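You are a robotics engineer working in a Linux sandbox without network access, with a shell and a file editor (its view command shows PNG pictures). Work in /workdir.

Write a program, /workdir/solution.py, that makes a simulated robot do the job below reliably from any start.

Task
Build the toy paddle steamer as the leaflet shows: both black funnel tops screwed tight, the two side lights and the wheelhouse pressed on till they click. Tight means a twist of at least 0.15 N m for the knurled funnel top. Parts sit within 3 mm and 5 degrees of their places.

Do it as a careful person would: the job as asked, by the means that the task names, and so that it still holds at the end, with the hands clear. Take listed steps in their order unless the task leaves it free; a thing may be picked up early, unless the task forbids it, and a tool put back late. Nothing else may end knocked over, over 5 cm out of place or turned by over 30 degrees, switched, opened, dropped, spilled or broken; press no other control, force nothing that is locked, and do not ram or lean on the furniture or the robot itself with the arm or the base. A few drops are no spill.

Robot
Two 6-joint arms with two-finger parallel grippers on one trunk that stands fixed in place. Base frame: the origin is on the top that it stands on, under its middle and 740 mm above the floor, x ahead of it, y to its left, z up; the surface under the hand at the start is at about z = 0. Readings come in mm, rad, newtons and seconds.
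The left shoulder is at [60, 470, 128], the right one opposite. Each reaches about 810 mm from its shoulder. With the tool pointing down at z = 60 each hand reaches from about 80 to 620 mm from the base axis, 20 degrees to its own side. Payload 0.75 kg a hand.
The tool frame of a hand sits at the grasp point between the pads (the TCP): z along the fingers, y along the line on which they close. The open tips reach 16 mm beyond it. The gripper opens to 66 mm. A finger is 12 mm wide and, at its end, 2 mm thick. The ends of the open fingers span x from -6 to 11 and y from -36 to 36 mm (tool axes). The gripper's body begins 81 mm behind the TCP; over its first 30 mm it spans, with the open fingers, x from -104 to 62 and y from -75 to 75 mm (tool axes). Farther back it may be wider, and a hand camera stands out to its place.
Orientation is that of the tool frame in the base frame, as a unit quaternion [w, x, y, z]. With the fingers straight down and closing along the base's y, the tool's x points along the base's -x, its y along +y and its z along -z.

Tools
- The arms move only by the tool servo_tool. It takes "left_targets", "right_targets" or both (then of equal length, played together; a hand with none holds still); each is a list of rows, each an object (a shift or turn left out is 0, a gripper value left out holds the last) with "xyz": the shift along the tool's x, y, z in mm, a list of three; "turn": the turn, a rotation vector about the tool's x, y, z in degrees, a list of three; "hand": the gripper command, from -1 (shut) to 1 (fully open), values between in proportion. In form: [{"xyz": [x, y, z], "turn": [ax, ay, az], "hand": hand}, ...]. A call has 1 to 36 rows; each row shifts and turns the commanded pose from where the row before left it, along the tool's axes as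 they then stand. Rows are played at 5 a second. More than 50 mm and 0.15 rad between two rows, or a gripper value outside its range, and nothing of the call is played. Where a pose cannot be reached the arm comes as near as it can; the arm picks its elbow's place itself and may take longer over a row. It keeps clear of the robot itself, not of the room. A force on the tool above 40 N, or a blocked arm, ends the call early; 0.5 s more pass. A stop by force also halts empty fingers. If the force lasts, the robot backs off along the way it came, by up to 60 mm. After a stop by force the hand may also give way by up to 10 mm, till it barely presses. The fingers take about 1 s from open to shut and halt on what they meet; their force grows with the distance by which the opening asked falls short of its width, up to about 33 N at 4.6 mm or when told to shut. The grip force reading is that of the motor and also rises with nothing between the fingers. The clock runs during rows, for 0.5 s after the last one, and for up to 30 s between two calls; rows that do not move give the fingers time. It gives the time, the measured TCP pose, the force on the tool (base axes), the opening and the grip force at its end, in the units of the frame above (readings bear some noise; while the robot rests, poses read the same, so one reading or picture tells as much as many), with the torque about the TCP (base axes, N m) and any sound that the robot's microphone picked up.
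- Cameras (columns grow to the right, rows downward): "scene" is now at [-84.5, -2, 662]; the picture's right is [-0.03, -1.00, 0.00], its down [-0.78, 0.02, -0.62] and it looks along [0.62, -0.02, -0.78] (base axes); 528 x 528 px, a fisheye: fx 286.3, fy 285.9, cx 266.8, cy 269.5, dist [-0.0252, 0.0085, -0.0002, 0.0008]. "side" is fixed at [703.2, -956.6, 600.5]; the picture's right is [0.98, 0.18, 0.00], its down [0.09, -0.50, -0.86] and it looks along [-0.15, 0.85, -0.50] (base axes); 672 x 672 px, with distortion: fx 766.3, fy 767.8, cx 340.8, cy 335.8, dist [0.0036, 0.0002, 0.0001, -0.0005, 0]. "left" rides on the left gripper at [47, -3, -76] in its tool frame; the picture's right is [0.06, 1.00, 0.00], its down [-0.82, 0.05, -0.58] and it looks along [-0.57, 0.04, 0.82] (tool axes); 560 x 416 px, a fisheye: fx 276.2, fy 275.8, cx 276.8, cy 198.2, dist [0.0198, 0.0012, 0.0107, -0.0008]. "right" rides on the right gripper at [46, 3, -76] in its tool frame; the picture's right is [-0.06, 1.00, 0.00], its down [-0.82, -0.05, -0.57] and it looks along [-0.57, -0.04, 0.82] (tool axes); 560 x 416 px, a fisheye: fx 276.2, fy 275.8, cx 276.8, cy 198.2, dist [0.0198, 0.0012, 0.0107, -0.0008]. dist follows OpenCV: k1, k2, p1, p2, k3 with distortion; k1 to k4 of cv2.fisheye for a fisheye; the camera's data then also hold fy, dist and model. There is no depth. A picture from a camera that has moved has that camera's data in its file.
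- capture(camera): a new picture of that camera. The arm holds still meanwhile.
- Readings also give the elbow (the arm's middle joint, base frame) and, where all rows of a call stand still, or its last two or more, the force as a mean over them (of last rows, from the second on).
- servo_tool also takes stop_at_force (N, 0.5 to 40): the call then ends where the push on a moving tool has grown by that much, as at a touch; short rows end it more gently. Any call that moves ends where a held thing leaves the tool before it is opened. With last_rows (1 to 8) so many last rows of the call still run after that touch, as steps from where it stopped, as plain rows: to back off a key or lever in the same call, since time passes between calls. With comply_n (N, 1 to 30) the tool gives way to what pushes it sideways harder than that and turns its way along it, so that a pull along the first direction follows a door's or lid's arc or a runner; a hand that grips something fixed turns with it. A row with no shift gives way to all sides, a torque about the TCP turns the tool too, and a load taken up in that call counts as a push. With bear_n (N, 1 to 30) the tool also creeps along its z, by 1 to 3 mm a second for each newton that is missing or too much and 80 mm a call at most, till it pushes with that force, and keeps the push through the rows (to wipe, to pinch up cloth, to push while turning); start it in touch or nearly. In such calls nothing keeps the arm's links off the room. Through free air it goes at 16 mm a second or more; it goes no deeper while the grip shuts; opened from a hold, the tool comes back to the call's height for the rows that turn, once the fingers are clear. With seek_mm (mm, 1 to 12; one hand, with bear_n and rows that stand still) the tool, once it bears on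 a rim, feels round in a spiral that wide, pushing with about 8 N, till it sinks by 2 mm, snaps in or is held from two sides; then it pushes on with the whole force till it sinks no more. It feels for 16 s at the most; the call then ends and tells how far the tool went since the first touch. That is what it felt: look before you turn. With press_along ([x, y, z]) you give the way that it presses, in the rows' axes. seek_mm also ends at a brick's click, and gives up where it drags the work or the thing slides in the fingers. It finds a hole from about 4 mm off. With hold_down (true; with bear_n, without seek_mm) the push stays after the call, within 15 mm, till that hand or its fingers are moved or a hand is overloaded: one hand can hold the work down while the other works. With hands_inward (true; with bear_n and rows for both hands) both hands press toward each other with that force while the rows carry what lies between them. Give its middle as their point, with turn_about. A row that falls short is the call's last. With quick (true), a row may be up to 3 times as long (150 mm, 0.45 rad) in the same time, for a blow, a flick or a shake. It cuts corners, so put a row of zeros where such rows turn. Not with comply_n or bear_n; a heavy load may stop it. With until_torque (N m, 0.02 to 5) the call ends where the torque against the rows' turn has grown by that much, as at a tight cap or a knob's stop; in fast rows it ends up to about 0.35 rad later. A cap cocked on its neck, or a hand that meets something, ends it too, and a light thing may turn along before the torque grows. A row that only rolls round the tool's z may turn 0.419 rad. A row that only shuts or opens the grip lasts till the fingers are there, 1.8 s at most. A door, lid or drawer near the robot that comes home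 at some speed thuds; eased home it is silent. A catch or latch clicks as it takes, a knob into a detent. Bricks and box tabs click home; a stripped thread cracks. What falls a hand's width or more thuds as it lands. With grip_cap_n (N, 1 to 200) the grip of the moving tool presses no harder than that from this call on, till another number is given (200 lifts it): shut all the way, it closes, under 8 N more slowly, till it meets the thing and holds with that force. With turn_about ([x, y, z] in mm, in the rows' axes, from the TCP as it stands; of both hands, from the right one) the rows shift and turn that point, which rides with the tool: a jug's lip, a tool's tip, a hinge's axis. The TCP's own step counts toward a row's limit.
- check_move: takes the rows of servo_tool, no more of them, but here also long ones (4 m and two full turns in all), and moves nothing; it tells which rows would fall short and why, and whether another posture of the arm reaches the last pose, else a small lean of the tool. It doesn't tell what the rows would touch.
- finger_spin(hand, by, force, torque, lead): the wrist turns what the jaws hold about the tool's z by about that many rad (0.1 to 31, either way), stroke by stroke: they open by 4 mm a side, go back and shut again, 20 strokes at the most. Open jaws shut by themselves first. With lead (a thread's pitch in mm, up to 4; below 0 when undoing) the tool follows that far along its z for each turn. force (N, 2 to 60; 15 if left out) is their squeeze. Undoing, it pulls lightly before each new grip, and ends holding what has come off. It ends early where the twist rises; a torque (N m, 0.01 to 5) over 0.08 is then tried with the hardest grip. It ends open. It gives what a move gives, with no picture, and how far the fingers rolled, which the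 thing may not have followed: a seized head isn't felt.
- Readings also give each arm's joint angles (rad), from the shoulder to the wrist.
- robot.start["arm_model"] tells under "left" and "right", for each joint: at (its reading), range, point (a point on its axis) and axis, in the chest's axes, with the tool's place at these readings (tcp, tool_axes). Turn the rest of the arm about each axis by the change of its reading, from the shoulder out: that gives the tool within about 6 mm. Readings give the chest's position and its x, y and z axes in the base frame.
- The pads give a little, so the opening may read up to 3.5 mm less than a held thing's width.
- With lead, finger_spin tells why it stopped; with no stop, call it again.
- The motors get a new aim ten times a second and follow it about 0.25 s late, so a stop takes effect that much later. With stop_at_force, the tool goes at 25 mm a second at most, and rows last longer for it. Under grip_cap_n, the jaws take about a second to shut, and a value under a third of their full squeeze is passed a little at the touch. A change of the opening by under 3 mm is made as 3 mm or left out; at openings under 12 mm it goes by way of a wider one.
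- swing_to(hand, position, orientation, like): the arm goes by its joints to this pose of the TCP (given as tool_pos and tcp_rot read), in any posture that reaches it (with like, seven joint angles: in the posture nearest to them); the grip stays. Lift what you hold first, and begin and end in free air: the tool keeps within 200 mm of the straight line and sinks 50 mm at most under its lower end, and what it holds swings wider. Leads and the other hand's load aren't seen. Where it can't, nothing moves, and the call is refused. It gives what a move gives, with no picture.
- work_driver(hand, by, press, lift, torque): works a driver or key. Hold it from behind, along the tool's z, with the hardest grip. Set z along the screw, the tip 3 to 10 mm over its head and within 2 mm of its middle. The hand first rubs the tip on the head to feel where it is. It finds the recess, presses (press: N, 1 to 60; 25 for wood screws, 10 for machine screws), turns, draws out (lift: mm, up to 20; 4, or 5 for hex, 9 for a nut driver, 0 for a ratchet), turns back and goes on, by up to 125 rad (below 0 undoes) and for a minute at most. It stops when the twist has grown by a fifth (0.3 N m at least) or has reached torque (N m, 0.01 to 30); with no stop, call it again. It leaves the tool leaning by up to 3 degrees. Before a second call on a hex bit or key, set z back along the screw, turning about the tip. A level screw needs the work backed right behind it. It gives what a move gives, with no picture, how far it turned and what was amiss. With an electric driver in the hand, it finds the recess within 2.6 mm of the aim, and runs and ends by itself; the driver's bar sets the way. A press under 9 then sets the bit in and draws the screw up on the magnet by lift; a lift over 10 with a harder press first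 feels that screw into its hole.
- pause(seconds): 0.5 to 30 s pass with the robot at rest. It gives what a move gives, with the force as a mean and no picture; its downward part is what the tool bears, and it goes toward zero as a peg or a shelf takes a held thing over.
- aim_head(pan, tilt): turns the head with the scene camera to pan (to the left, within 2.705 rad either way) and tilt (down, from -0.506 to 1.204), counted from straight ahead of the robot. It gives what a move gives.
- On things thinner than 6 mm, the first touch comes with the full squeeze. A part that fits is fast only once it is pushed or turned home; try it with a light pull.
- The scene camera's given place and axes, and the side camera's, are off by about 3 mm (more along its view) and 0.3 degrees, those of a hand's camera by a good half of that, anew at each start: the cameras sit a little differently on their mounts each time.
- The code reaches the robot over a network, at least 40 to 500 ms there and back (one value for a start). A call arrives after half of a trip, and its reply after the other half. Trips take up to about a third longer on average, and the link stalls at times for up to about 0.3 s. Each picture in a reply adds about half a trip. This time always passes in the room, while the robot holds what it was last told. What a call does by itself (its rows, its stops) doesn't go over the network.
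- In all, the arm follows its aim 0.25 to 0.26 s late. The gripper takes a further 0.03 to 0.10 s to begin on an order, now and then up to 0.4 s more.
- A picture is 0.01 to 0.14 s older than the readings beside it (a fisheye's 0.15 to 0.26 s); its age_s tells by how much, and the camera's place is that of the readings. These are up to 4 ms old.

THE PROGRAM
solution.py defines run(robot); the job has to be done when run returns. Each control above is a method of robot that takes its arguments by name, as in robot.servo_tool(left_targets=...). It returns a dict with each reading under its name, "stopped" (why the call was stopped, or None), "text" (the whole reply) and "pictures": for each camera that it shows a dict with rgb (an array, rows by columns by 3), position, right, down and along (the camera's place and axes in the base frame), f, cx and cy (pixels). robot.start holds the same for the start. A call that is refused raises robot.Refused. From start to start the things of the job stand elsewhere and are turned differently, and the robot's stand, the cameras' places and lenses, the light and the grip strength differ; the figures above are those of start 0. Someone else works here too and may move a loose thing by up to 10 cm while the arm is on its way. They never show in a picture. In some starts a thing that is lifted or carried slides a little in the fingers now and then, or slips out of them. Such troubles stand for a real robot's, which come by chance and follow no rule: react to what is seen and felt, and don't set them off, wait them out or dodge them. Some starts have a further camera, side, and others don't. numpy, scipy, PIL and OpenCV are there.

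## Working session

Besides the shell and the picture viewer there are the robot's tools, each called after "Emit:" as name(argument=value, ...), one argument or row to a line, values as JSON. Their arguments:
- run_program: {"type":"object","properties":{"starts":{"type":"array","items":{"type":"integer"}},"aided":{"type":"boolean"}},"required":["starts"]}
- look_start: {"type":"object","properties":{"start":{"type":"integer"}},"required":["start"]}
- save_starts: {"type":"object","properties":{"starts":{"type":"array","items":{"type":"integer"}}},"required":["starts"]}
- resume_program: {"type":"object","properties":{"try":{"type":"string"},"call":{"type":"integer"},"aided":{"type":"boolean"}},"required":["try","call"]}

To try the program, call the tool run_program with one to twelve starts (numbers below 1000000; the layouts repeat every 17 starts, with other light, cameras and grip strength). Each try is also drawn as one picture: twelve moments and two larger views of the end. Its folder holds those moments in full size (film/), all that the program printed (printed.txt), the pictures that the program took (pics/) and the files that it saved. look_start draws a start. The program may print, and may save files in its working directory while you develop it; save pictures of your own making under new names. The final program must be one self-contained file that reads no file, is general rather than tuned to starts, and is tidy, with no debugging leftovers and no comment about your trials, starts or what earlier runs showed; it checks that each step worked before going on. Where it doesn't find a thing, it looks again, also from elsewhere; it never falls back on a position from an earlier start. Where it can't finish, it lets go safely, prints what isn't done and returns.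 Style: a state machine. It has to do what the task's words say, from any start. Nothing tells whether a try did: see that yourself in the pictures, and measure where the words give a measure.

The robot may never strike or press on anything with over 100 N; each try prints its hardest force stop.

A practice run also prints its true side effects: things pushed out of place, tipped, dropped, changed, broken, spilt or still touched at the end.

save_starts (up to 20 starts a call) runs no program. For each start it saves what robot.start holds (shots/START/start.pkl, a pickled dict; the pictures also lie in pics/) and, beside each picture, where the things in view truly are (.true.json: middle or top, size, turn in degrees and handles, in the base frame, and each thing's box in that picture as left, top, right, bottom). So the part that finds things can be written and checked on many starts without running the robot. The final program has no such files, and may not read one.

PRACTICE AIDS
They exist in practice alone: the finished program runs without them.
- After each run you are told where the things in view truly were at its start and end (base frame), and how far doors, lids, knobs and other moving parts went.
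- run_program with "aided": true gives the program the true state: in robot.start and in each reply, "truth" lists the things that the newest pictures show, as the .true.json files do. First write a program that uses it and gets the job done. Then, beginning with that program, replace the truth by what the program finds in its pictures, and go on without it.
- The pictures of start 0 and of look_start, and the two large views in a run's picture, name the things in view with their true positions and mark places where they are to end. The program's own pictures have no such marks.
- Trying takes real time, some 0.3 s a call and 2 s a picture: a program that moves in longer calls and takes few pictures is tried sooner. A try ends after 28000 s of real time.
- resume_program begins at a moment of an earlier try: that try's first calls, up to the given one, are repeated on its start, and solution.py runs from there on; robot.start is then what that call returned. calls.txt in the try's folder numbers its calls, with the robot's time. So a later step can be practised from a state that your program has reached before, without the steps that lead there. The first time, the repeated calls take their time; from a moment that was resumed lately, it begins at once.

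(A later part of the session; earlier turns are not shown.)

```bash
cd /workdir; cat src/m_job.py
```

```text
# ---------------------------------------------------------------------------
# The job: a state machine whose states are methods, each returning the next
# ---------------------------------------------------------------------------

HEAD_AIMS = [(0, 0.85), (0.45, 0.8), (-0.45, 0.8), (0, 1.1)]
MOST_TRIES, MOST_TOWS, MOST_STROKES, MOST_SETBACKS, MOST_LENIENCE = 10, 4, 9, 40, 0.12
PITCH, STROKE, AXLE = 2.0, 2.6, np.array([0, 0, 10.0])
PECKS = [(0, 0), (0, 0), (1.5, 0), (-1.5, 0), (0, 1.5), (0, -1.5)]


class Job:
    def __init__(self, robot):
        self.robot = robot
        self.world = World(robot.start)
        self.planner = Planner(self.world)
        self.drives = {arm: Drive(robot, self.world, arm) for arm in self.world.arms}
        self.todo = list(STEPS)
        self.tries = self.tows = self.strokes = self.setbacks = 0
        self.carry = self.course = self.lifted_from = None
        self.eyes = []

    def run(self, state):
        while state:
            try:
                state = state()
            except Setback:
                state = self.recover

    @property
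    def step(self):
        return self.todo[0]

    @property
    def part(self):
        return self.world.things[self.step.part]

    @property
    def arm(self):
        return self.carry.arm

    @property
    def drive(self):
        return self.drives[self.arm]

    # Moving and looking

    def go(self, arm, goal, opening=None):
        """Takes an arm to a posture, after parking the other one."""
        if goal is not PARKED:
            self.park(self.world.other(arm))
        path = self.planner.path(arm, goal, max(arm.width, opening or 0))
        if path is None:
            raise NoPath("no free path")
        self.drives[arm].travel(path, opening)

    def park(self, arm):
        if norm(arm.q - PARKED) > 0.2:
            self.go(arm, PARKED)

    def go_to(self, arm, T, opening=None):
        self.go(arm, arm.angles(T), opening)

    def look(self, arm):
        self.drives[arm].call("pause", seconds=0.5)
        view = self.world.view(arm.name, self.robot.capture(camera=arm.name)["pictures"][arm.name])
        view.take_stock(arm)
        return view

    def look_at(self, point, distance):
        """Looks at a point with an empty hand, from somewhere else than the last times."""
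        arm, T = self.planner.viewpoint(point, distance, self.eyes)
        if arm is None:
            return None
        self.eyes.append((T @ arm.camera.local)[:3, 3])
        try:
            self.go_to(arm, T, FULL_OPENING)
        except NoPath:
            return None
        return self.look(arm)

    def look_around(self):
        """Parks the arms, and looks from the head for the hull and the furniture."""
        world = self.world
        wanted = [thing for thing in world.things.values() if thing.kind in FURNITURE + (HULL,)]
        for arm in world.arms:
            self.park(arm)
        drive = self.drives[world.arms[0]]
        for pan, tilt in HEAD_AIMS:
            drive.call("aim_head", pan=pan, tilt=tilt)
            drive.call("pause", seconds=0.5)
            view = world.view("scene", self.robot.capture(camera="scene")["pictures"]["scene"])
            view.follow_all(wanted)
            world.hull.found = view.saw(world.hull)
            view.discover(wanted)
            if not world.hull.found and world.hull.pose()[:3, 3].any():
                view.hunt(world.hull)
            if all(thing.found for thing in wanted):
                break

    def search(self, wanted):
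        """Looks over the table, nearest first to where the things should be, till they are all found."""
        world = self.world
        x, y = grid(np.arange(230, 680, 110), np.arange(-680, 681, 170))
        spots = np.c_[x, y, np.full(len(x), 10.0)]
        spots = spots[gaps([thing.placed() for thing in world.known() if thing.kind in (EASEL, BIN)], spots, 0) > 15]
        visited = np.zeros((0, 3))
        for _ in range(40):
            missing = [thing for thing in wanted if not thing.found]
            if not missing:
                break
            missing[0].lenience = min(missing[0].lenience + 0.015, MOST_LENIENCE)
            likely = world.likely_place(missing[0])
            choices = np.vstack([likely, spots])
            visits = (np.linalg.norm(choices[:, None] - visited, axis=2) < 50).sum(1)
            visited = np.vstack([visited, choices[(np.linalg.norm(choices - likely, axis=1) + 90 * visits ** 2).argmin()]])
            self.look_at(visited[-1], 170 + 0.8 * missing[0].kind.shape.radius)

    # States

    def survey(self):
        """Lifts the hands aside, and finds everything on the table."""
        for arm, drive in self.drives.items():
            path = densely([arm.q, arm.q + 0.3 * LIFT, PARKED + 0.15 * LIFT, PARKED], 45)[1:]
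            drive.travel(np.minimum(path, HIGHEST), FULL_OPENING)
            drive.fix_aim()
        self.look_around()
        if not self.world.things["easel"].found:
            return self.finish
        self.search([thing for thing in self.world.things.values() if thing.kind not in FURNITURE])
        return self.choose

    def choose(self):
        """Takes up the leaflet's next step, moving the hull first if it lies badly."""
        world = self.world
        if not self.todo or self.tries >= MOST_TRIES:
            return self.finish
        self.tries += 1
        self.planner.restless = np.clip(self.tries - 3, 0, 3)
        self.part.lenience = min(0.04 * (self.tries - 1), MOST_LENIENCE)
        if not world.hull.found:
            self.look_around()
        self.search([world.hull, self.part])
        if not (world.hull.found and self.part.found):
            return self.finish
        if self.tows < MOST_TOWS:
            self.carry, self.course = Harbour(world).plan(self.planner, self.todo)
            if self.carry:
                return self.tow
        return self.inspect

    def tow(self):
        """Carries the hull along its course."""
        arm, drive, hull = self.arm, self.drive, self.world.hull
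        self.tows, self.tries = self.tows + 1, self.tries - 1
        self.grasp()
        hold = inverse(arm.tool.pose()) @ hull.pose()
        hull.put(arm.tool, hold, sigmas(1, 0.01))
        tools, height = self.course @ inverse(hold), self.course[0, 2, 3]
        try:
            drive.slide(raised(arm.tool.pose(), height), 4)
            drive.settle(tools[0], 2, tries=2)
            drive.travel(densely([arm.q, *arm.angles(tools[1:])], 14)[1:])
            drive.settle(raised(tools[-1], min(height, 30) - height), 2, tries=2 * (height > 30))
            drive.settle(raised(tools[-1], 6 - height), 2, tries=2)
        finally:
            lowered = raised(arm.tool.pose(), -2 - hull.pose()[2, 3])
            hull.put(None, station_poses(station(hull.pose())), sigmas((6, 6, 0.3), (0.003, 0.003, 0.1)))
            drive.slide(lowered, 3, free=False)
        self.let_go()
        self.look(arm)
        return self.choose

    def inspect(self):
        """Has a good look at the part, and plans how to carry it."""
        part = self.part
        view = self.look_at(apply(part.pose(), part.kind.shape.centre), 120 + 0.7 * part.kind.shape.radius)
        if view and part.found:
            view.reconsider(part)
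        if not (view and view.saw(part)):
            part.found = part.found and self.tries % 3 != 0
            return self.choose
        self.carry = self.planner.carry(self.step)
        if self.carry:
            return self.take
        return self.rake if part.parent is None and part.kind is not MAST and self.tries % 2 == 0 else self.choose

    def rake(self):
        """Draws a part that no grip can get at out into the open, under the tips of the shut fingers."""
        part = self.part
        arm, tool, shift = self.planner.raking(part)
        if arm is None:
            return self.choose
        drive, hold = self.drives[arm], inverse(part.pose()) @ tool
        self.go_to(arm, raised(tool, 35), FULL_OPENING)
        if not self.look(arm).saw(part) or norm((part.pose() @ hold - tool)[:3, 3]) > 12:
            return self.choose
        tool = pose((part.pose() @ hold - tool)[:3, 3]) @ tool
        drive.fingers(0)
        drive.settle(raised(tool, 8), 1.5)
        drive.slide(raised(tool, -3), 3, free=False)
        touched = arm.tool.pose()
        drive.slide(pose(shift) @ raised(touched, -7), 4, free=False)
        moved = pose((arm.tool.pose() - touched)[:3, 3] * (1, 1, 0)) @ part.pose()
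        part.put(None, moved, resting_sigmas(part.kind, moved, 8))
        drive.slide(raised(arm.tool.pose(), 35), 5, free=False)
        return self.choose

    def grasp(self):
        """Closes the hand on the thing to be carried, if it is still where it was."""
        arm, drive, carry, thing = self.arm, self.drive, self.carry, self.carry.thing
        planned = thing.pose() @ carry.grip
        self.go_to(arm, backed(planned, thing.kind.hover), FULL_OPENING)
        seen = self.look(arm).saw(thing)
        twist = difference(thing.pose() @ carry.grip, planned)
        if not seen or norm(twist[:3]) > 12 or norm(twist[3:]) > 0.2:
            raise Setback("the thing is not where it was")
        target = thing.pose() @ carry.grip
        drive.slide(backed(target, 18), opening=opened(carry.width, SPARE_TO_TAKE))
        drive.settle(backed(target, 18), 1.5)
        drive.slide(target, 5)
        drive.settle(target, 0.9, tries=4)
        if drive.miss(target, TIP) > 3.5:
            raise Setback("the hand does not get to the thing")
        drive.fingers(0)
        if abs(arm.width + 1.5 - carry.width) > 4.5:
            raise Setback("the fingers did not close on the thing")

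    def take(self):
        """Picks the part up."""
        arm, part = self.arm, self.part
        rise, tray = self.planner.rise(part), self.world.tray_wall_under(part)
        self.grasp()
        if part.rides_on(self.world.hull):
            return self.wind_back
        hold = inverse(arm.tool.pose()) @ part.pose()
        pinch = apply(hold @ self.carry.grip, TIP)
        part.put(arm.tool, pose((0, -pinch[1], 0)) @ hold, sigmas((1, 0.4, 1), 0.025))
        arm.held = part
        self.lifted_from = arm.tool.pose()
        self.drive.slide(raised(self.lifted_from, rise))
        view = self.check_hold(1)
        if tray and view.left_its_place(tray):
            return self.put_back
        return self.insert if self.carry.stop is None else self.set_down

    def put_back(self):
        """Leaves a part that is stuck fast on its tray where it was; without it the boat cannot be built."""
        print("The", self.step.part, "is stuck on its tray.")
        self.drive.slide(raised(self.lifted_from, -2), 3, free=False)
        self.part.put(None, self.part.pose(), sigmas(2, 0.03))
        self.let_go()
        return self.finish

    def bring(self, goals, rise, care=0):
        """Carries the held part to hang over one of its goals, and returns that goal's pose and tilt."""
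        arm = self.arm
        for goal, tilt in self.planner.placings(arm, goals, rise, care):
            with suppress(NoPath):
                self.go_to(arm, raised(goal @ tilt, rise) @ inverse(arm.held.local))
                return goal, tilt
        raise Setback("the part cannot be placed with this grip")

    def check_hold(self, doubt):
        """Looks at the held part, which may have slid down or swung round in the fingers."""
        arm, part = self.arm, self.arm.held
        if arm.width < self.carry.width - 6:
            raise Setback("the part has left the fingers")
        part.loosen(doubt * sigmas((0.3, 0.1, 0.3), (0.005, 0.03, 0.005)))
        part.loosen(doubt * sigmas((0, 0, 0.6), 0), arm.tool.pose()[:3, :3].T)
        return self.look(arm)

    def let_go(self):
        arm = self.arm
        self.drive.fingers(opened(arm.width + 1.5, SPARE_TO_LEAVE))
        arm.held = None
        self.drive.slide(backed(arm.tool.pose(), self.carry.thing.kind.hover), 7)

    def set_down(self):
        """Sets the part down on the table, to take it again with a better grip."""
        arm, part = self.arm, self.part
        stops = [(stop, 2 * RESTAGING_COST) for stop in self.planner.stops(part)]
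        stops += [(self.carry.stop, 0)] * (self.carry.stop is not None)
        goal, tilt = self.bring([(stop, tilt, cost + extra) for stop, cost in stops
                                 for tilt, extra in part.kind.landings(stop)], 25)
        self.check_hold(1)
        tool = goal @ tilt @ inverse(part.local)
        self.drive.slide(raised(tool, 5))
        self.drive.settle(raised(tool, 5), 1.5, tries=2)
        self.drive.slide(raised(tool, -1.5), 3, free=False)
        part.put(None, goal, resting_sigmas(part.kind, goal, 3))
        self.let_go()
        self.look(arm)
        return self.choose

    def insert(self):
        """Lowers the part to its seat; where it lands on a rim, it is lifted and tried a little to one side."""
        drive, step = self.drive, self.step
        seat = self.world.seat(step)
        goals = [(raised(seat, drop), UPRIGHT, drop / 8) for drop in sorted({0, step.drop / 2, step.drop})]
        goal, _ = self.bring(goals, step.slide + 14, step.care)
        self.drop = goal[2, 3] - seat[2, 3]
        self.fit = inverse(seat) @ raised(goal, -self.drop)
        end = step.slide - 3 if step.fastening else self.drop
        rim = step.slide
        for number, peck in enumerate(PECKS):
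            self.line_up(rim, peck, 0.3 if number else 1)
            if self.lower(rim, end):
                return {PRESSED: self.press, SCREWED: self.start_thread}.get(step.fastening, self.release)
            rim = min(self.height(), step.slide)
            drive.slide(raised(self.arm.tool.pose(), rim + 6 - self.height()), free=False)
        raise Setback("the part does not go in")

    def tool_at(self, height):
        """The tool's pose with the held part so far above its seat."""
        return raised(self.world.seat(self.step) @ self.fit, height) @ inverse(self.part.local)

    def height(self):
        return self.part.pose()[2, 3] - self.world.seat(self.step)[2, 3]

    def find_boat(self):
        """Swings a large part aside for a look at the boat that it hides."""
        over = self.tool_at(self.step.slide + 14)
        self.drive.slide(over)
        self.drive.slide(self.planner.peek(self.arm, over), 12)
        seen = self.look(self.arm).saw_boat()
        self.drive.slide(over, 12)
        return seen

    def line_up(self, rim, peck, doubt):
        """Looks and corrects, till the part hangs just over the rim that it has to pass.

        A peck shifts it along the line of sight, where the camera tells least, and across it.
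        """
        drive, hidden = self.drive, self.part.kind.large
        seen = hidden and (rim < self.step.slide - 6 or self.find_boat())
        for _ in range(4):
            seen = self.check_hold(doubt).saw_boat() or hidden and seen
            foot, doubt = self.part.local[:3, 3], 0.3
            if not seen or drive.miss(self.tool_at(self.height()), foot) > 25:
                raise Setback("the boat is not where it was")
            if drive.miss(self.tool_at(rim + 6), foot) < 2.5:
                break
            drive.settle(self.tool_at(max(rim + 6, self.height() - 15)), 1.5, foot, 2)
            drive.settle(self.tool_at(rim + 6), 1.5, foot, 3)
        sight = heading((self.part.pose() - self.arm.camera.pose())[:3, 3])
        target = pose(apply(turn(2, sight), (*peck, 0))) @ self.tool_at(rim + 2.5)
        drive.slide(target)
        drive.settle(target, 0.5, foot)
        if drive.miss(target, foot) > 3:
            raise Setback("the hand does not get to the seat")

    def lower(self, rim, end):
        """Follows the part down to a height; False if it sticks on the way."""
        drive = self.drive
        home = end + np.clip((self.step.slide - end) / 3, 1.5, 3)
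        wanted = max(rim - 5, end - 1.5)
        drive.slide(raised(self.arm.tool.pose(), wanted - self.height()), 3, free=False)
        while True:
            if self.height() > max(wanted + 3, end + 1.5):
                drive.push(self.part.pose()[:3, 3], 5)
            if self.height() > max(wanted + 3, home) and not self.coax():
                return False
            if self.height() < home:
                return True
            wanted = max(end - 1.5, self.height() - np.clip(10 * drive.give(), 6, 20))
            drive.slide(self.tool_at(wanted), 5, free=False)

    def coax(self):
        """Rubs the part about on the rim that it bears on, till it sinks."""
        stuck = self.height()
        for aside in (0, 5, -5, -5, 5):
            self.drive.rub(self.part.pose()[:3, 3], aside)
            if self.height() < stuck - 1.5:
                return True
        return False

    def press(self):
        """Presses the part on, harder and harder, till it clicks."""
        drive = self.drive
        drive.heard = ""
        for force in (6, 11, 16, 20, 24, 28, 32, 35):
            drive.push(self.part.pose()[:3, 3], force)
            clicked = "snap" in drive.heard or "click" in drive.heard
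            if clicked or norm((self.part.pose() - self.world.seat(self.step))[:2, 3]) > 5:
                break
        drive.push(self.part.pose()[:3, 3], 1)
        if not clicked:
            raise Setback("the part does not click")
        return self.release

    def start_thread(self):
        """Gives the top its first turn; from then on it is a part of the boat."""
        arm, drive, part = self.arm, self.drive, self.part
        drive.push(part.pose()[:3, 3], 5)
        drive.roll(np.clip(STROKE - arm.q[5], 0.1, 1))
        part.put(self.world.hull, raised(self.step.seat, self.height()), sigmas((0.3, 0.3, 1), 0.003))
        arm.held = None
        return self.wind_back

    def wind_back(self):
        """Opens the fingers, rolls back, and takes the top lightly about its middle."""
        arm, drive, part, hull = self.arm, self.drive, self.part, self.world.hull
        self.strokes += 1
        if self.strokes % MOST_STROKES == 0:
            raise Setback("the top does not get tight")
        drive.push(part.pose()[:3, 3], 0)
        drive.fingers(opened(self.carry.width, SPARE_TO_TAKE))
        drive.roll(-STROKE - 0.1 - arm.q[5])
        drive.roll(0.1)
        hull.loosen(sigmas((1.5, 1.5, 0), (0, 0, 0.02)))
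        part.loosen(sigmas((0, 0, 0.7), 0))
        view = self.look(arm)
        target = pose(part.pose()[:3, 3] + 16 * UP) @ turn(2, heading(-arm.tool.pose()[:3, 0])) @ DOWN
        if not (view.saw(part) or view.saw_boat()) or drive.miss(target, AXLE) > 6:
            raise Setback("the top is not between the fingers")
        drive.settle(target, 0.7, AXLE, 4)
        drive.fingers(0, LIGHT_GRIP)
        return self.screw

    def screw(self):
        """Turns the top down by one stroke, in short pieces near its seat, where the light grip slips."""
        arm, drive, part = self.arm, self.drive, self.part
        drive.push(part.pose()[:3, 3], 3)
        while arm.q[5] < STROKE - 0.2:
            angle = np.clip(min(2 * np.pi * (self.height() - 1.2) / PITCH, STROKE - arm.q[5]), 0.25, 1.3)
            if abs(arm.width + 1 - self.carry.width) > 3:
                raise Setback("the fingers are not on the top")
            if drive.roll(angle) > SNUG_TWIST:
                return self.tighten
            part.local = raised(part.local, -PITCH * angle / (2 * np.pi))
        return self.wind_back

    def tighten(self):
        """Grips the top hard, leans on it so that the boat stays put, and turns it till the twist is enough."""
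        drive = self.drive
        drive.fingers(0)
        drive.push(self.part.pose()[:3, 3], 10)
        for _ in range(12):
            twist = drive.roll(0.025)
            if twist > TIGHT_TWIST:
                break
        if twist < TIGHT_TWIST:
            return self.wind_back
        drive.push(self.part.pose()[:3, 3], 0)
        if self.height() > 2.5:
            raise Setback("the top binds above its seat")
        return self.release

    def release(self):
        """Lets go of the part at its seat."""
        step = self.step
        self.part.put(self.world.things[step.base], step.seat @ self.fit,
                      sigmas(0.3, 0.003) if step.fastening else sigmas((1, 1, 3), 0.025))
        self.world.hull.loosen(sigmas((2, 2, 0), (0, 0, 0.02)))
        self.let_go()
        return self.verify

    def verify(self):
        """Looks whether the part sits right; if it does not, it counts as a loose thing again."""
        world, part, step = self.world, self.part, self.step
        view = self.look(self.arm)
        for _ in range(3):
            if step.fastening or view and view.saw(part) and view.saw_boat(part) and world.seated(step):
                part.put(part.parent, step.seat @ self.fit, sigmas((0.4, 0.4, 0.3), 0.004))
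                self.todo.pop(0)
                self.tries = self.tows = self.strokes = 0
                self.eyes = []
                return self.choose
            part.loosen(sigmas((1, 1, 3), 0.03))
            view = self.look_at(apply(part.pose(), part.kind.shape.centre), 110 + 0.5 * part.kind.shape.radius)
        part.put(None, part.pose(), sigmas(2, 0.03))
        part.found = bool(view and view.saw(part))
        return self.choose

    def recover(self):
        """Gets the hand clear after a setback; a part that it still holds is tried again, or else set down."""
        self.setbacks += 1
        if self.setbacks > MOST_SETBACKS:
            return self.finish
        if self.carry is None:
            return self.choose
        world, arm, part = self.world, self.arm, self.arm.held
        if part and arm.width < self.carry.width - 6:
            part.put(None, part.pose(), 0)
            part.found, arm.held = False, None
        if arm.held is None:
            if arm.width < FULL_OPENING - 1:
                self.let_go()
            return self.choose
        self.tries += 1
        self.drive.slide(raised(arm.tool.pose(), self.planner.rise(part)), 5)
        if not self.look(arm).saw_boat():
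            self.look_around()
        return self.insert if self.carry.stop is None and self.tries % 3 and world.hull.found else self.set_down

    def finish(self):
        """Sets down what is still held, takes the hands away, and tells what is left undone."""
        if self.carry and self.arm.held:
            with suppress(Setback):
                self.set_down()
        for arm in self.world.arms:
            with suppress(Setback):
                self.park(arm)
        if self.todo:
            print("Not done:", ", ".join(step.part for step in self.todo))


def run(robot):
    job = Job(robot)
    job.run(job.survey)
```

```bash
cd /workdir; cat src/h_see.py src/i_world.py
```

```text
# ---------------------------------------------------------------------------
# Seeing: fitting the things' shapes to a picture
# ---------------------------------------------------------------------------

HARD_TO_FIT = [kind.shape for kind in FURNITURE + (HULL,)]
FEWEST_EDGES = 12


class Fit:
    """The pose near a guess at which a shape best fits a picture.

    The body lists that shape and what rides on it, each with its pose on the first.
    Twists are about the shape's origin, in the camera's axes; cov says how far to search.
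    Lenience lowers the score that counts as good, for a thing that has proved hard to see.
    """

    def __init__(self, picture, camera, body, guess, others, lenience, cov, prior=None):
        self.picture, self.camera, self.body, self.others, self.lenience = picture, camera, body, others, lenience
        self.guess = inverse(camera) @ guess
        self.twist, self.score, self.count = np.zeros(6), 0.0, 0
        self.outline = self.trace(2.5)
        blur = self.blur(self.outline, cov) if len(self.outline) >= FEWEST_EDGES else 0
        self.searched = blur > 1.5
        if self.searched:
            self.search(cov)
            self.outline = self.trace(2.5)
        if len(self.outline) >= FEWEST_EDGES:
            self.refine(cov if prior is None else prior, min(blur, self.size() / 4))

    def pose(self):
        return self.camera @ nudged(self.guess, self.twist)

    def trace(self, spacing):
        placed = [(shape, self.pose() @ T) for shape, T in self.body]
        return Outline(self.picture, self.camera, placed + self.others, spacing)

    def size(self):
        return np.sqrt(self.outline.pixels.var(0).sum())

    def slopes(self, outline):
        slopes = outline.slopes()
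        return np.hstack([slopes, np.cross(outline.seen_at - self.guess[:3, 3] - self.twist[:3], slopes)])

    def blur(self, outline, cov):
        """How many pixels the edges may be off."""
        slopes = self.slopes(outline)
        return np.sqrt(np.percentile(((slopes @ cov) * slopes).sum(1), 80))

    def search(self, cov):
        """Narrows a cloud of poses down to those that have the right paints beside the edges."""
        random = np.random.default_rng(0)
        size = self.size()
        outline = self.trace(size / 6) if size > 20 else self.outline
        weight, mean = np.linalg.inv(cov), np.zeros(6)
        for _ in range(9 if len(outline) else 0):
            blur = self.blur(outline, cov)
            if blur < 0.9:
                break
            count = int(np.clip(100 + 900 * blur / size, 150, 900))
            twists = mean + random.standard_normal((count, 6)) @ np.linalg.cholesky(cov).T
            pixels = self.picture.project(apply(nudged(self.guess, twists), outline.points))
            side = max(1.8, min(0.6 * blur, 0.25 * size, 9))
            score = outline.agreement(pixels, side).mean(1) - 0.002 * ((twists @ weight) * twists).sum(1)
            best = twists[np.argsort(score)[-14:]]
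            mean, cov = best.mean(0), np.cov(best.T) + 0.06 * cov
        self.twist = mean

    def refine(self, cov, blur):
        """Draws the outline onto the picture's edges, allowing for a shape that looks a little fat or thin."""
        prior = np.pad(np.linalg.inv(cov), (0, 1))
        prior[6, 6] = 0.3 ** -2
        state = np.r_[self.twist, 0]
        for reach in [reach for reach in (10, 7, 5) if reach < blur] + [4, 3, 2, 2]:
            outline = self.outline
            offsets, sure, lit = outline.measure(reach)
            slopes = np.c_[self.slopes(outline), outline.own[0] * 1.0 - outline.own[1]]
            wanted = offsets + slopes[:, :6] @ state[:6]
            for _ in range(2):
                misfit = wanted - slopes @ state
                weighted = slopes.T * sure / (1 + (misfit / (0.45 * reach)) ** 2) ** 2 / max(0.7, reach / 5) ** 2
                weight, pull = weighted @ slopes, weighted @ wanted
                state = np.linalg.solve(weight + prior, pull)
            self.twist = state[:6]
            outline.move(nudged(self.guess, self.twist))
        self.misfit, self.sure = wanted - slopes @ state, sure
        self.count = lit.sum()
        self.score = (sure * np.exp(-0.5 * self.misfit ** 2)).sum() / max(self.count, 1)
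        fat = weight[:6, 6] / (weight[6, 6] + prior[6, 6])
        self.weight, self.pull = weight[:6, :6] - np.outer(fat, weight[6, :6]), pull[:6] - fat * pull[6]

    @property
    def good(self):
        return self.score > (0.27 if self.body[0][0] in HARD_TO_FIT else 0.36 - self.lenience) + 2.5 / max(self.count, 1)


class View:
    """A picture, the frame of the camera that took it, and what can be learnt from the two."""

    def __init__(self, world, camera, picture):
        self.world, self.camera, self.picture = world, camera, picture
        self.fits = {}
        u, v = np.meshgrid(np.arange(2, picture.width, 4), np.arange(2, picture.height, 4))
        pixels, eye = np.c_[u.ravel(), v.ravel()], camera.pose()
        hits = Hits(world.arm_shapes(), eye[:3, 3], picture.rays(pixels) @ eye[:3, :3].T)
        covered = ((hits.body >= 0) | ~picture.inside(pixels, 3)).reshape(u.shape)
        self.covered = cv2.resize(cv2.dilate(np.uint8(covered), np.ones((3, 3), np.uint8)),
                                  (picture.width, picture.height), interpolation=cv2.INTER_NEAREST)

    def around(self, thing):
        """All that may hide a thing or lie behind it."""
        return self.world.placed(*self.world.family(thing)) + self.world.arm_shapes()

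    def size(self, thing):
        """Roughly how many pixels across a thing shows; 0 if it is out of view."""
        points = apply(inverse(self.camera.pose()) @ thing.pose(), thing.kind.probes)
        pixels = self.picture.project(points)
        pixels = pixels[self.picture.inside(pixels)]
        return np.sqrt(pixels.var(0).sum()) if len(pixels) > 3 else 0

    def learn(self, frame, body, others, rough, cov=None, jolt=None):
        """Fits a body that rides on the frame, and learns from it if the fit is good.

        A rough shape misleads most about its distance. A poor fit is tried again as if after a jolt.
        """
        belief = self.world.belief
        slope = belief.relative(frame, self.camera)
        shape, camera = body[0][0], self.camera.pose()
        sight = apply(inverse(camera) @ frame.pose(), shape.centre)
        blur = rough + norm(sight) / 2000
        noise = np.diag(sigmas(blur, blur / max(shape.radius, 40)) ** 2)
        noise[:3, :3] += np.outer(sight, sight) * (5 * rough / shape.radius) ** 2
        prior = slope @ belief.cov @ slope.T + noise
        fitted = partial(Fit, self.picture, camera, body, frame.pose(), others, frame.lenience)
        fit = fitted(2 * prior if cov is None else cov, prior)
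        if fit.score < 0.55 and fit.searched:
            fit = max(fit, fitted(1e-6 * prior, prior), key=lambda fit: fit.score - 2.5 / max(fit.count, 1))
        if jolt is not None and fit.score < 0.55 and fit.count > 30:
            root = slope[:, frame.span] * jolt
            prior = prior + root @ root.T
            jolted = fitted(2 * prior, prior)
            if jolted.good and jolted.score > fit.score + 0.07 and jolted.count > 0.6 * fit.count:
                frame.loosen(jolt)
                fit = jolted
        if fit.good:
            belief.learn(slope, noise, fit.weight, fit.pull)
        return fit

    def follow(self, thing, cov=None):
        jolt = None if thing.kind in FURNITURE else thing.jolt()
        fit = self.learn(thing, self.world.body(thing), self.around(thing), thing.kind.rough, cov, jolt)
        self.fits[thing] = fit
        if self.near(fit):
            thing.trust += 0.5 * (fit.score - thing.trust)
        return fit.good

    def calibrate(self, arm):
        """Finds how the camera sits on its mount, from the open fingers."""
        arm.calibrated = self.learn(arm.tool, [(OPEN_FINGERS, np.eye(4))], [], 0.1).good

    def follow_all(self, things):
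        sizes = {thing: self.size(thing) for thing in things if thing.found}
        for thing in sorted(sizes, key=lambda thing: (thing.kind in FURNITURE, -sizes[thing])):
            if sizes[thing] > 7:
                self.follow(thing)

    def take_stock(self, arm):
        """Follows what is known, gives up on what is plainly gone, and looks for what is missing."""
        things = [thing for thing in self.world.things.values() if thing.kind not in (EASEL, BIN)]
        known = [thing for thing in self.world.known() if thing in things]
        self.follow_all(known)
        if self.lost():
            arm.tool.loosen(sigmas(4, 0.02))
            self.follow_all([thing for thing in known if not self.saw(thing)])
        for thing in known:
            excused = self.saw_boat() if thing.kind is HULL else thing.kind in FURNITURE or thing.parent is not None
            if self.missed(thing) and not excused:
                (self.hunt if thing.kind is HULL else self.reconsider)(thing)
                thing.found = not self.gone(thing)
        if not all(thing.found for thing in things):
            self.discover([thing for thing in things if not thing.found or thing.parent is None and thing.trust < 0.68
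                           and thing.kind not in FURNITURE + (HULL,)])

    def lost(self):
        """Whether most of what should show is missed, so that the camera is not where it is believed to be."""
        things = [thing for thing, fit in self.fits.items() if thing.kind not in FURNITURE and self.near(fit)]
        return sum(map(self.missed, things)) > max(1, sum(map(self.saw, things)))

    @staticmethod
    def near(fit):
        """Whether a fit was made from near, and not at the picture's blurred rim."""
        return fit.count > 22 and norm(fit.guess[:3, 3]) < min(380, 1.5 * fit.guess[2, 3])

    def gone(self, thing):
        """Whether a thing's place is in plain view, without the thing."""
        return self.fits[thing].score < 0.22 and self.near(self.fits[thing])

    def reconsider(self, thing):
        """Finds a thing afresh from its patch of paint, in case it rests otherwise than was thought."""
        kind, eye = thing.kind, self.camera.pose()[:3, 3]
        thing.found = False
        patches = [(paint, count, rays) for paint in kind.patches for count, rays, _ in self.blobs(paint)
                   if (Hits([thing.placed()], eye, rays).body == 0).mean() > 0.3]
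        thing.found = True
        rivals = [self.try_pose(thing, T, 2 + 0.1 * kind.shape.radius) for patch in patches for T in self.guesses(kind, *patch)]
        best = max([fit for fit in rivals if fit.good and self.fits_in(thing, fit.pose())],
                   key=lambda fit: fit.score, default=None)
        better = best is not None and best.score > self.try_pose(thing, thing.pose(), 1.5).score + 0.05
        if better:
            self.adopt(thing, best.pose())
        return better

    def hunt(self, thing):
        """Looks all round its last place for a large thing that may have been pushed or turned."""
        T = thing.pose()
        for reach, turns in ((0, (0, -0.25, 0.25, -0.5, 0.5)), (45, (0, -0.4, 0.4)), (90, (0, -0.4, 0.4))):
            places = np.unique((reach * turn(2, np.arange(8) * np.pi / 4)[:, :3, 0]).round(), axis=0)
            fits = [self.try_pose(thing, nudged(T, np.r_[place, 0, 0, yaw]), 20) for place in places for yaw in turns]
            best = max(fits, key=lambda fit: fit.score * (fit.count > 80))
            if best.count > 80 and best.score > 0.5:
                self.adopt(thing, station_poses(station(best.pose())))
                return

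    def saw(self, thing):
        return thing in self.fits and self.fits[thing].good

    def saw_boat(self, *left_out):
        """Whether the hull showed, or a large part that sits on it."""
        return any(self.saw(thing) for thing in self.world.family(self.world.hull) if thing.kind.large and thing not in left_out)

    def left_its_place(self, thing):
        fit = self.try_pose(thing, thing.pose(), 1)
        return fit.count > 22 and not fit.good

    def missed(self, thing):
        """Whether a thing should have shown well, but is not where it is believed to be."""
        return thing in self.fits and self.fits[thing].count > 22 and not self.fits[thing].good

    def blobs(self, paint):
        """Patches of a paint that nothing known accounts for, the largest first.

        Each comes as its pixel count, some of its rays, and whether it is in whole view.
        """
        mask = np.uint8(paint_matches(self.picture.rgb, [paint])[paint] > 0.5)
        mask = cv2.morphologyEx(mask, cv2.MORPH_OPEN, np.ones((2, 2), np.uint8))
        if paint == TEAL:
            mask = cv2.morphologyEx(mask, cv2.MORPH_CLOSE, np.ones((15, 15), np.uint8))
        _, labels, stats, _ = cv2.connectedComponentsWithStats(mask)
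        for label in np.argsort(-stats[1:, 4])[:25] + 1:
            v, u = np.nonzero(labels == label)
            if len(u) < 12:
                break
            sample = np.random.default_rng(0).choice(len(u), min(len(u), 150), replace=False)
            pixels = np.c_[u, v][sample]
            camera = self.camera.pose()
            rays = self.picture.rays(pixels) @ camera[:3, :3].T
            hits = Hits(self.world.placed() + self.world.arm_shapes(), camera[:3, 3], rays)
            known = np.isin(hits.paint, (paint, UNSEEN, HOLE, PALE, STEEL) + (GLOSSY_BLACK,) * (paint == BLACK)) | ~self.picture.inside(pixels, 0)
            if known.mean() < 0.6 and rays[~known, 2].max() < -0.25:
                yield len(u) * (1 - known.mean()), rays[~known], not self.covered[v, u].any()

    def guesses(self, kind, paint, count, rays):
        """Poses in which a kind of thing would make such a patch."""
        eye = self.camera.pose()[:3, 3]
        x, z, usual_area = kind.patches[paint]
        for rest in kind.rests:
            height, floor = apply(rest, (x, 0, z))[2], 0
            for _ in range(3):
                points = eye + rays * ((floor + height - eye[2]) / rays[:, 2:])
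                middle = points.mean(0)
                floor = self.world.floor(middle)
            area = count * (norm(middle - eye) / self.picture.focal[0]) ** 2
            if not (0.25 < area / usual_area < 2.4 and on_table(middle)):
                continue
            if kind in FURNITURE:
                near = points[points[:, 0] < np.percentile(points[:, 0], 50)]
                yield pose((middle[0] - x, middle[1], 0))
                yield pose(((points.min(0) + points.max(0)) / 2 - (x, 0, 0)) * (1, 1, 0))
                yield pose((near[:, 0].min() - kind.shape.low[0], near[:, 1].mean(), 0))
                continue
            along = heading(np.linalg.svd(points - middle, full_matrices=False)[2][0])
            turns = 1 if kind.round and abs(rest[2, 2]) > 0.5 else 2 if kind.large else 8
            for yaw in along + np.arange(turns) * 2 * np.pi / turns:
                T = turn(2, yaw) @ rest
                yield pose(middle - apply(T, (x, 0, z))) @ T

    def try_pose(self, thing, T, shift):
        """Fits a thing that lies somewhere near a pose."""
        to_camera = twist_map(np.zeros(3), self.camera.pose()[:3, :3].T)
        root = to_camera * resting_sigmas(thing.kind, T, shift)
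        return Fit(self.picture, self.camera.pose(), self.world.body(thing), T, self.around(thing), thing.lenience,
                   root @ root.T)

    def adopt(self, thing, T):
        """Takes a thing to rest at about this pose, and fits it there."""
        thing.put(None, T, resting_sigmas(thing.kind, T, 50))
        root = twist_map(np.zeros(3), self.camera.pose()[:3, :3].T) * sigmas(0.3, 0.003)
        thing.found = self.follow(thing, root @ root.T)

    def discover(self, things):
        """Looks for things that are missing or in doubt, the large ones first.

        A part that is not in whole view is too easily mistaken, and is only marked for another look.
        """
        for large in (True, False):
            for paint in PAINTS:
                wanted = [thing for thing in things if paint in thing.kind.patches and thing.kind.large == large]
                for count, rays, whole in self.blobs(paint) if wanted else ():
                    kinds = {thing.kind: thing for thing in sorted(wanted[::-1], key=lambda thing: -thing.trust * thing.found)
                             if whole and thing.kind not in FURNITURE + (HULL,) or not thing.found}
                    fits = [(self.try_pose(thing, T, 2 + 0.1 * kind.shape.radius), thing)
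                            for kind, thing in kinds.items() for T in self.guesses(kind, paint, count, rays)]
                    fit, thing = max([(fit, thing) for fit, thing in fits if self.convincing(fit, thing, rays)],
                                     key=lambda pair: pair[0].score, default=(None, None))
                    if fit is None or thing.found and fit.score < thing.trust + 0.1:
                        continue
                    if thing.kind in FURNITURE or whole and norm(fit.guess[:3, 3]) < 330 + 4 * thing.kind.shape.radius:
                        self.adopt(thing, fit.pose())
                        thing.trust = fit.score
                    elif not thing.found:
                        thing.put(None, fit.pose(), 0)

    def convincing(self, fit, thing, rays):
        """Whether a fit is good, covers the patch, and leaves the thing outside all others."""
        T = fit.pose()
        covered = (Hits([(thing.kind.shape, T)], fit.camera[:3, 3], rays).body == 0).mean()
        if thing.kind in FURNITURE or not fit.good or covered < 0.7:
            return thing.kind in FURNITURE and fit.good and covered > 0.55
        least = 0.68 if thing.kind is TOP else 0.42 + 4 / fit.count
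        return self.fits_in(thing, T) and (thing.kind.large or fit.score > least - 1.5 * thing.lenience)

    def fits_in(self, thing, T):
        """Whether a thing at this pose is outside all others; a tray's thin rim does not count."""
        others = [other.placed() for other in self.world.known(thing) if other.kind not in TRAYS]
        apart = min((norm(apply(T, thing.kind.shape.centre) - apply(S, shape.centre)) for shape, S in others), default=99)
        return apart > 14 and gaps(others, apply(T, thing.kind.probes), 0).min() > -4


def station(T):
    """The x, y and heading of a pose."""
    return np.r_[T[:2, 3], heading(T[:3, 0])]


def station_poses(stations):
    return pose(stations * (1, 1, 0)) @ turn(2, stations[..., 2])


# ---------------------------------------------------------------------------
# The world as the robot knows it
# ---------------------------------------------------------------------------

class World:
    def __init__(self, start):
        self.belief = Belief()
        self.arms = [Arm(self.belief, name, start) for name in ("left", "right")]
        self.head = Frame(self.belief, sigma=sigmas(3.5, 0.006))
        self.things = {name: Thing(self.belief, name, kind) for name, kind in THINGS.items()}
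        self.hull = self.things["hull"]
        self.gains = {}

    def other(self, arm):
        return self.arms[self.arms[0] is arm]

    def known(self, *left_out):
        return [thing for thing in self.things.values()
                if thing.found and thing not in left_out and (self.hull.found or not thing.rides_on(self.hull))]

    def family(self, thing):
        """A thing and all that rides on it."""
        return [thing] + [other for other in self.things.values() if other.found and other.rides_on(thing)]

    def body(self, thing):
        return [(member.kind.shape, inverse(thing.pose()) @ member.pose()) for member in self.family(thing)]

    def placed(self, *left_out):
        return [thing.placed() for thing in self.known(*left_out)]

    def seat(self, step):
        """Where a step's part belongs, even if the part that carries it is not on the boat yet."""
        base = self.things[step.base]
        if base is self.hull or base.rides_on(self.hull):
            return base.pose() @ step.seat
        return self.seat(next(earlier for earlier in STEPS if earlier.part == step.base)) @ step.seat

    def seated(self, step):
        """Whether a step's part is where it belongs."""
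        thing, seat = self.things[step.part], self.seat(step)
        twists = [difference(thing.pose(), seat @ same) for same in thing.kind.same]
        axis = min(between(thing.pose()[:3, 2], (seat @ same)[:3, 2]) for same in thing.kind.same)
        return norm(twists[0][:3]) < 2.5 and axis < 0.07 and min(norm(twist[3:]) for twist in twists) < 0.16

    def likely_place(self, thing):
        """Where a thing was last, or else the middle of the tray for things of its size."""
        if thing.pose()[:3, 3].any():
            return np.r_[apply(thing.pose(), thing.kind.shape.centre)[:2], 15]
        tray = self.things["big tray" if thing.kind.large or thing.kind in (BOILER, WHEEL) else "small tray"]
        return np.r_[tray.pose()[:2, 3], 15] if tray.found and thing is not self.hull else np.array([500.0, 0, 15])

    def arm_shapes(self):
        return [pair for arm in self.arms for pair in arm.placed()]

    def floor(self, place):
        """The height of the table, tray or boat on which something at this place would lie."""
        trays = [thing.placed() for thing in self.known() if thing.kind in TRAYS]
        boat = [thing.placed() for thing in self.known() if thing in self.family(self.hull)]
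        rays = unit(np.array([(x, y, -1000.0) for x in (-7, 0, 7) for y in (-7, 0, 7)]))
        tray, boat = (1000 - np.minimum(Hits(below, np.r_[place[:2], 1000], rays).depth, 1000) for below in (trays, boat))
        return np.median(np.maximum(np.minimum(tray, TRAY_FLOOR), boat))

    def tray_wall_under(self, thing):
        """The tray whose wall a round thing stands astride of, if any."""
        T = thing.pose()
        for tray in self.known() if thing.kind.round and T[2, 2] > 0.9 and T[2, 3] < 9 else ():
            beyond = np.abs(apply(inverse(tray.pose()), T[:3, 3])) - tray.kind.shape.high
            if tray.kind in TRAYS and -6.5 < beyond[:2].max() < 3.5:
                return tray
        return None

    def view(self, name, data):
        """Takes in a picture from the head's camera or a hand's."""
        picture = Picture(data)
        arm = next((arm for arm in self.arms if arm.name == name), None)
        if arm:
            arm.note_pose(picture.read_pose @ inverse(arm.mount))
            camera = arm.camera
        else:
            camera = self.head
            camera.put(None, picture.read_pose, sigmas(3.5, 0.006))
        gain, weight = self.gains.get(name, (np.ones(3), 0))
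        new_gain, new_weight = picture.cast(camera.pose(), gain)
        self.gains[name] = gain + (new_gain - gain) * new_weight / (weight + new_weight), min(weight + new_weight, 8)
        picture.balance(self.gains[name][0])
        view = View(self, camera, picture)
        if arm and not arm.calibrated and arm.width > FULL_OPENING - 0.5:
            view.calibrate(arm)
        return view
```

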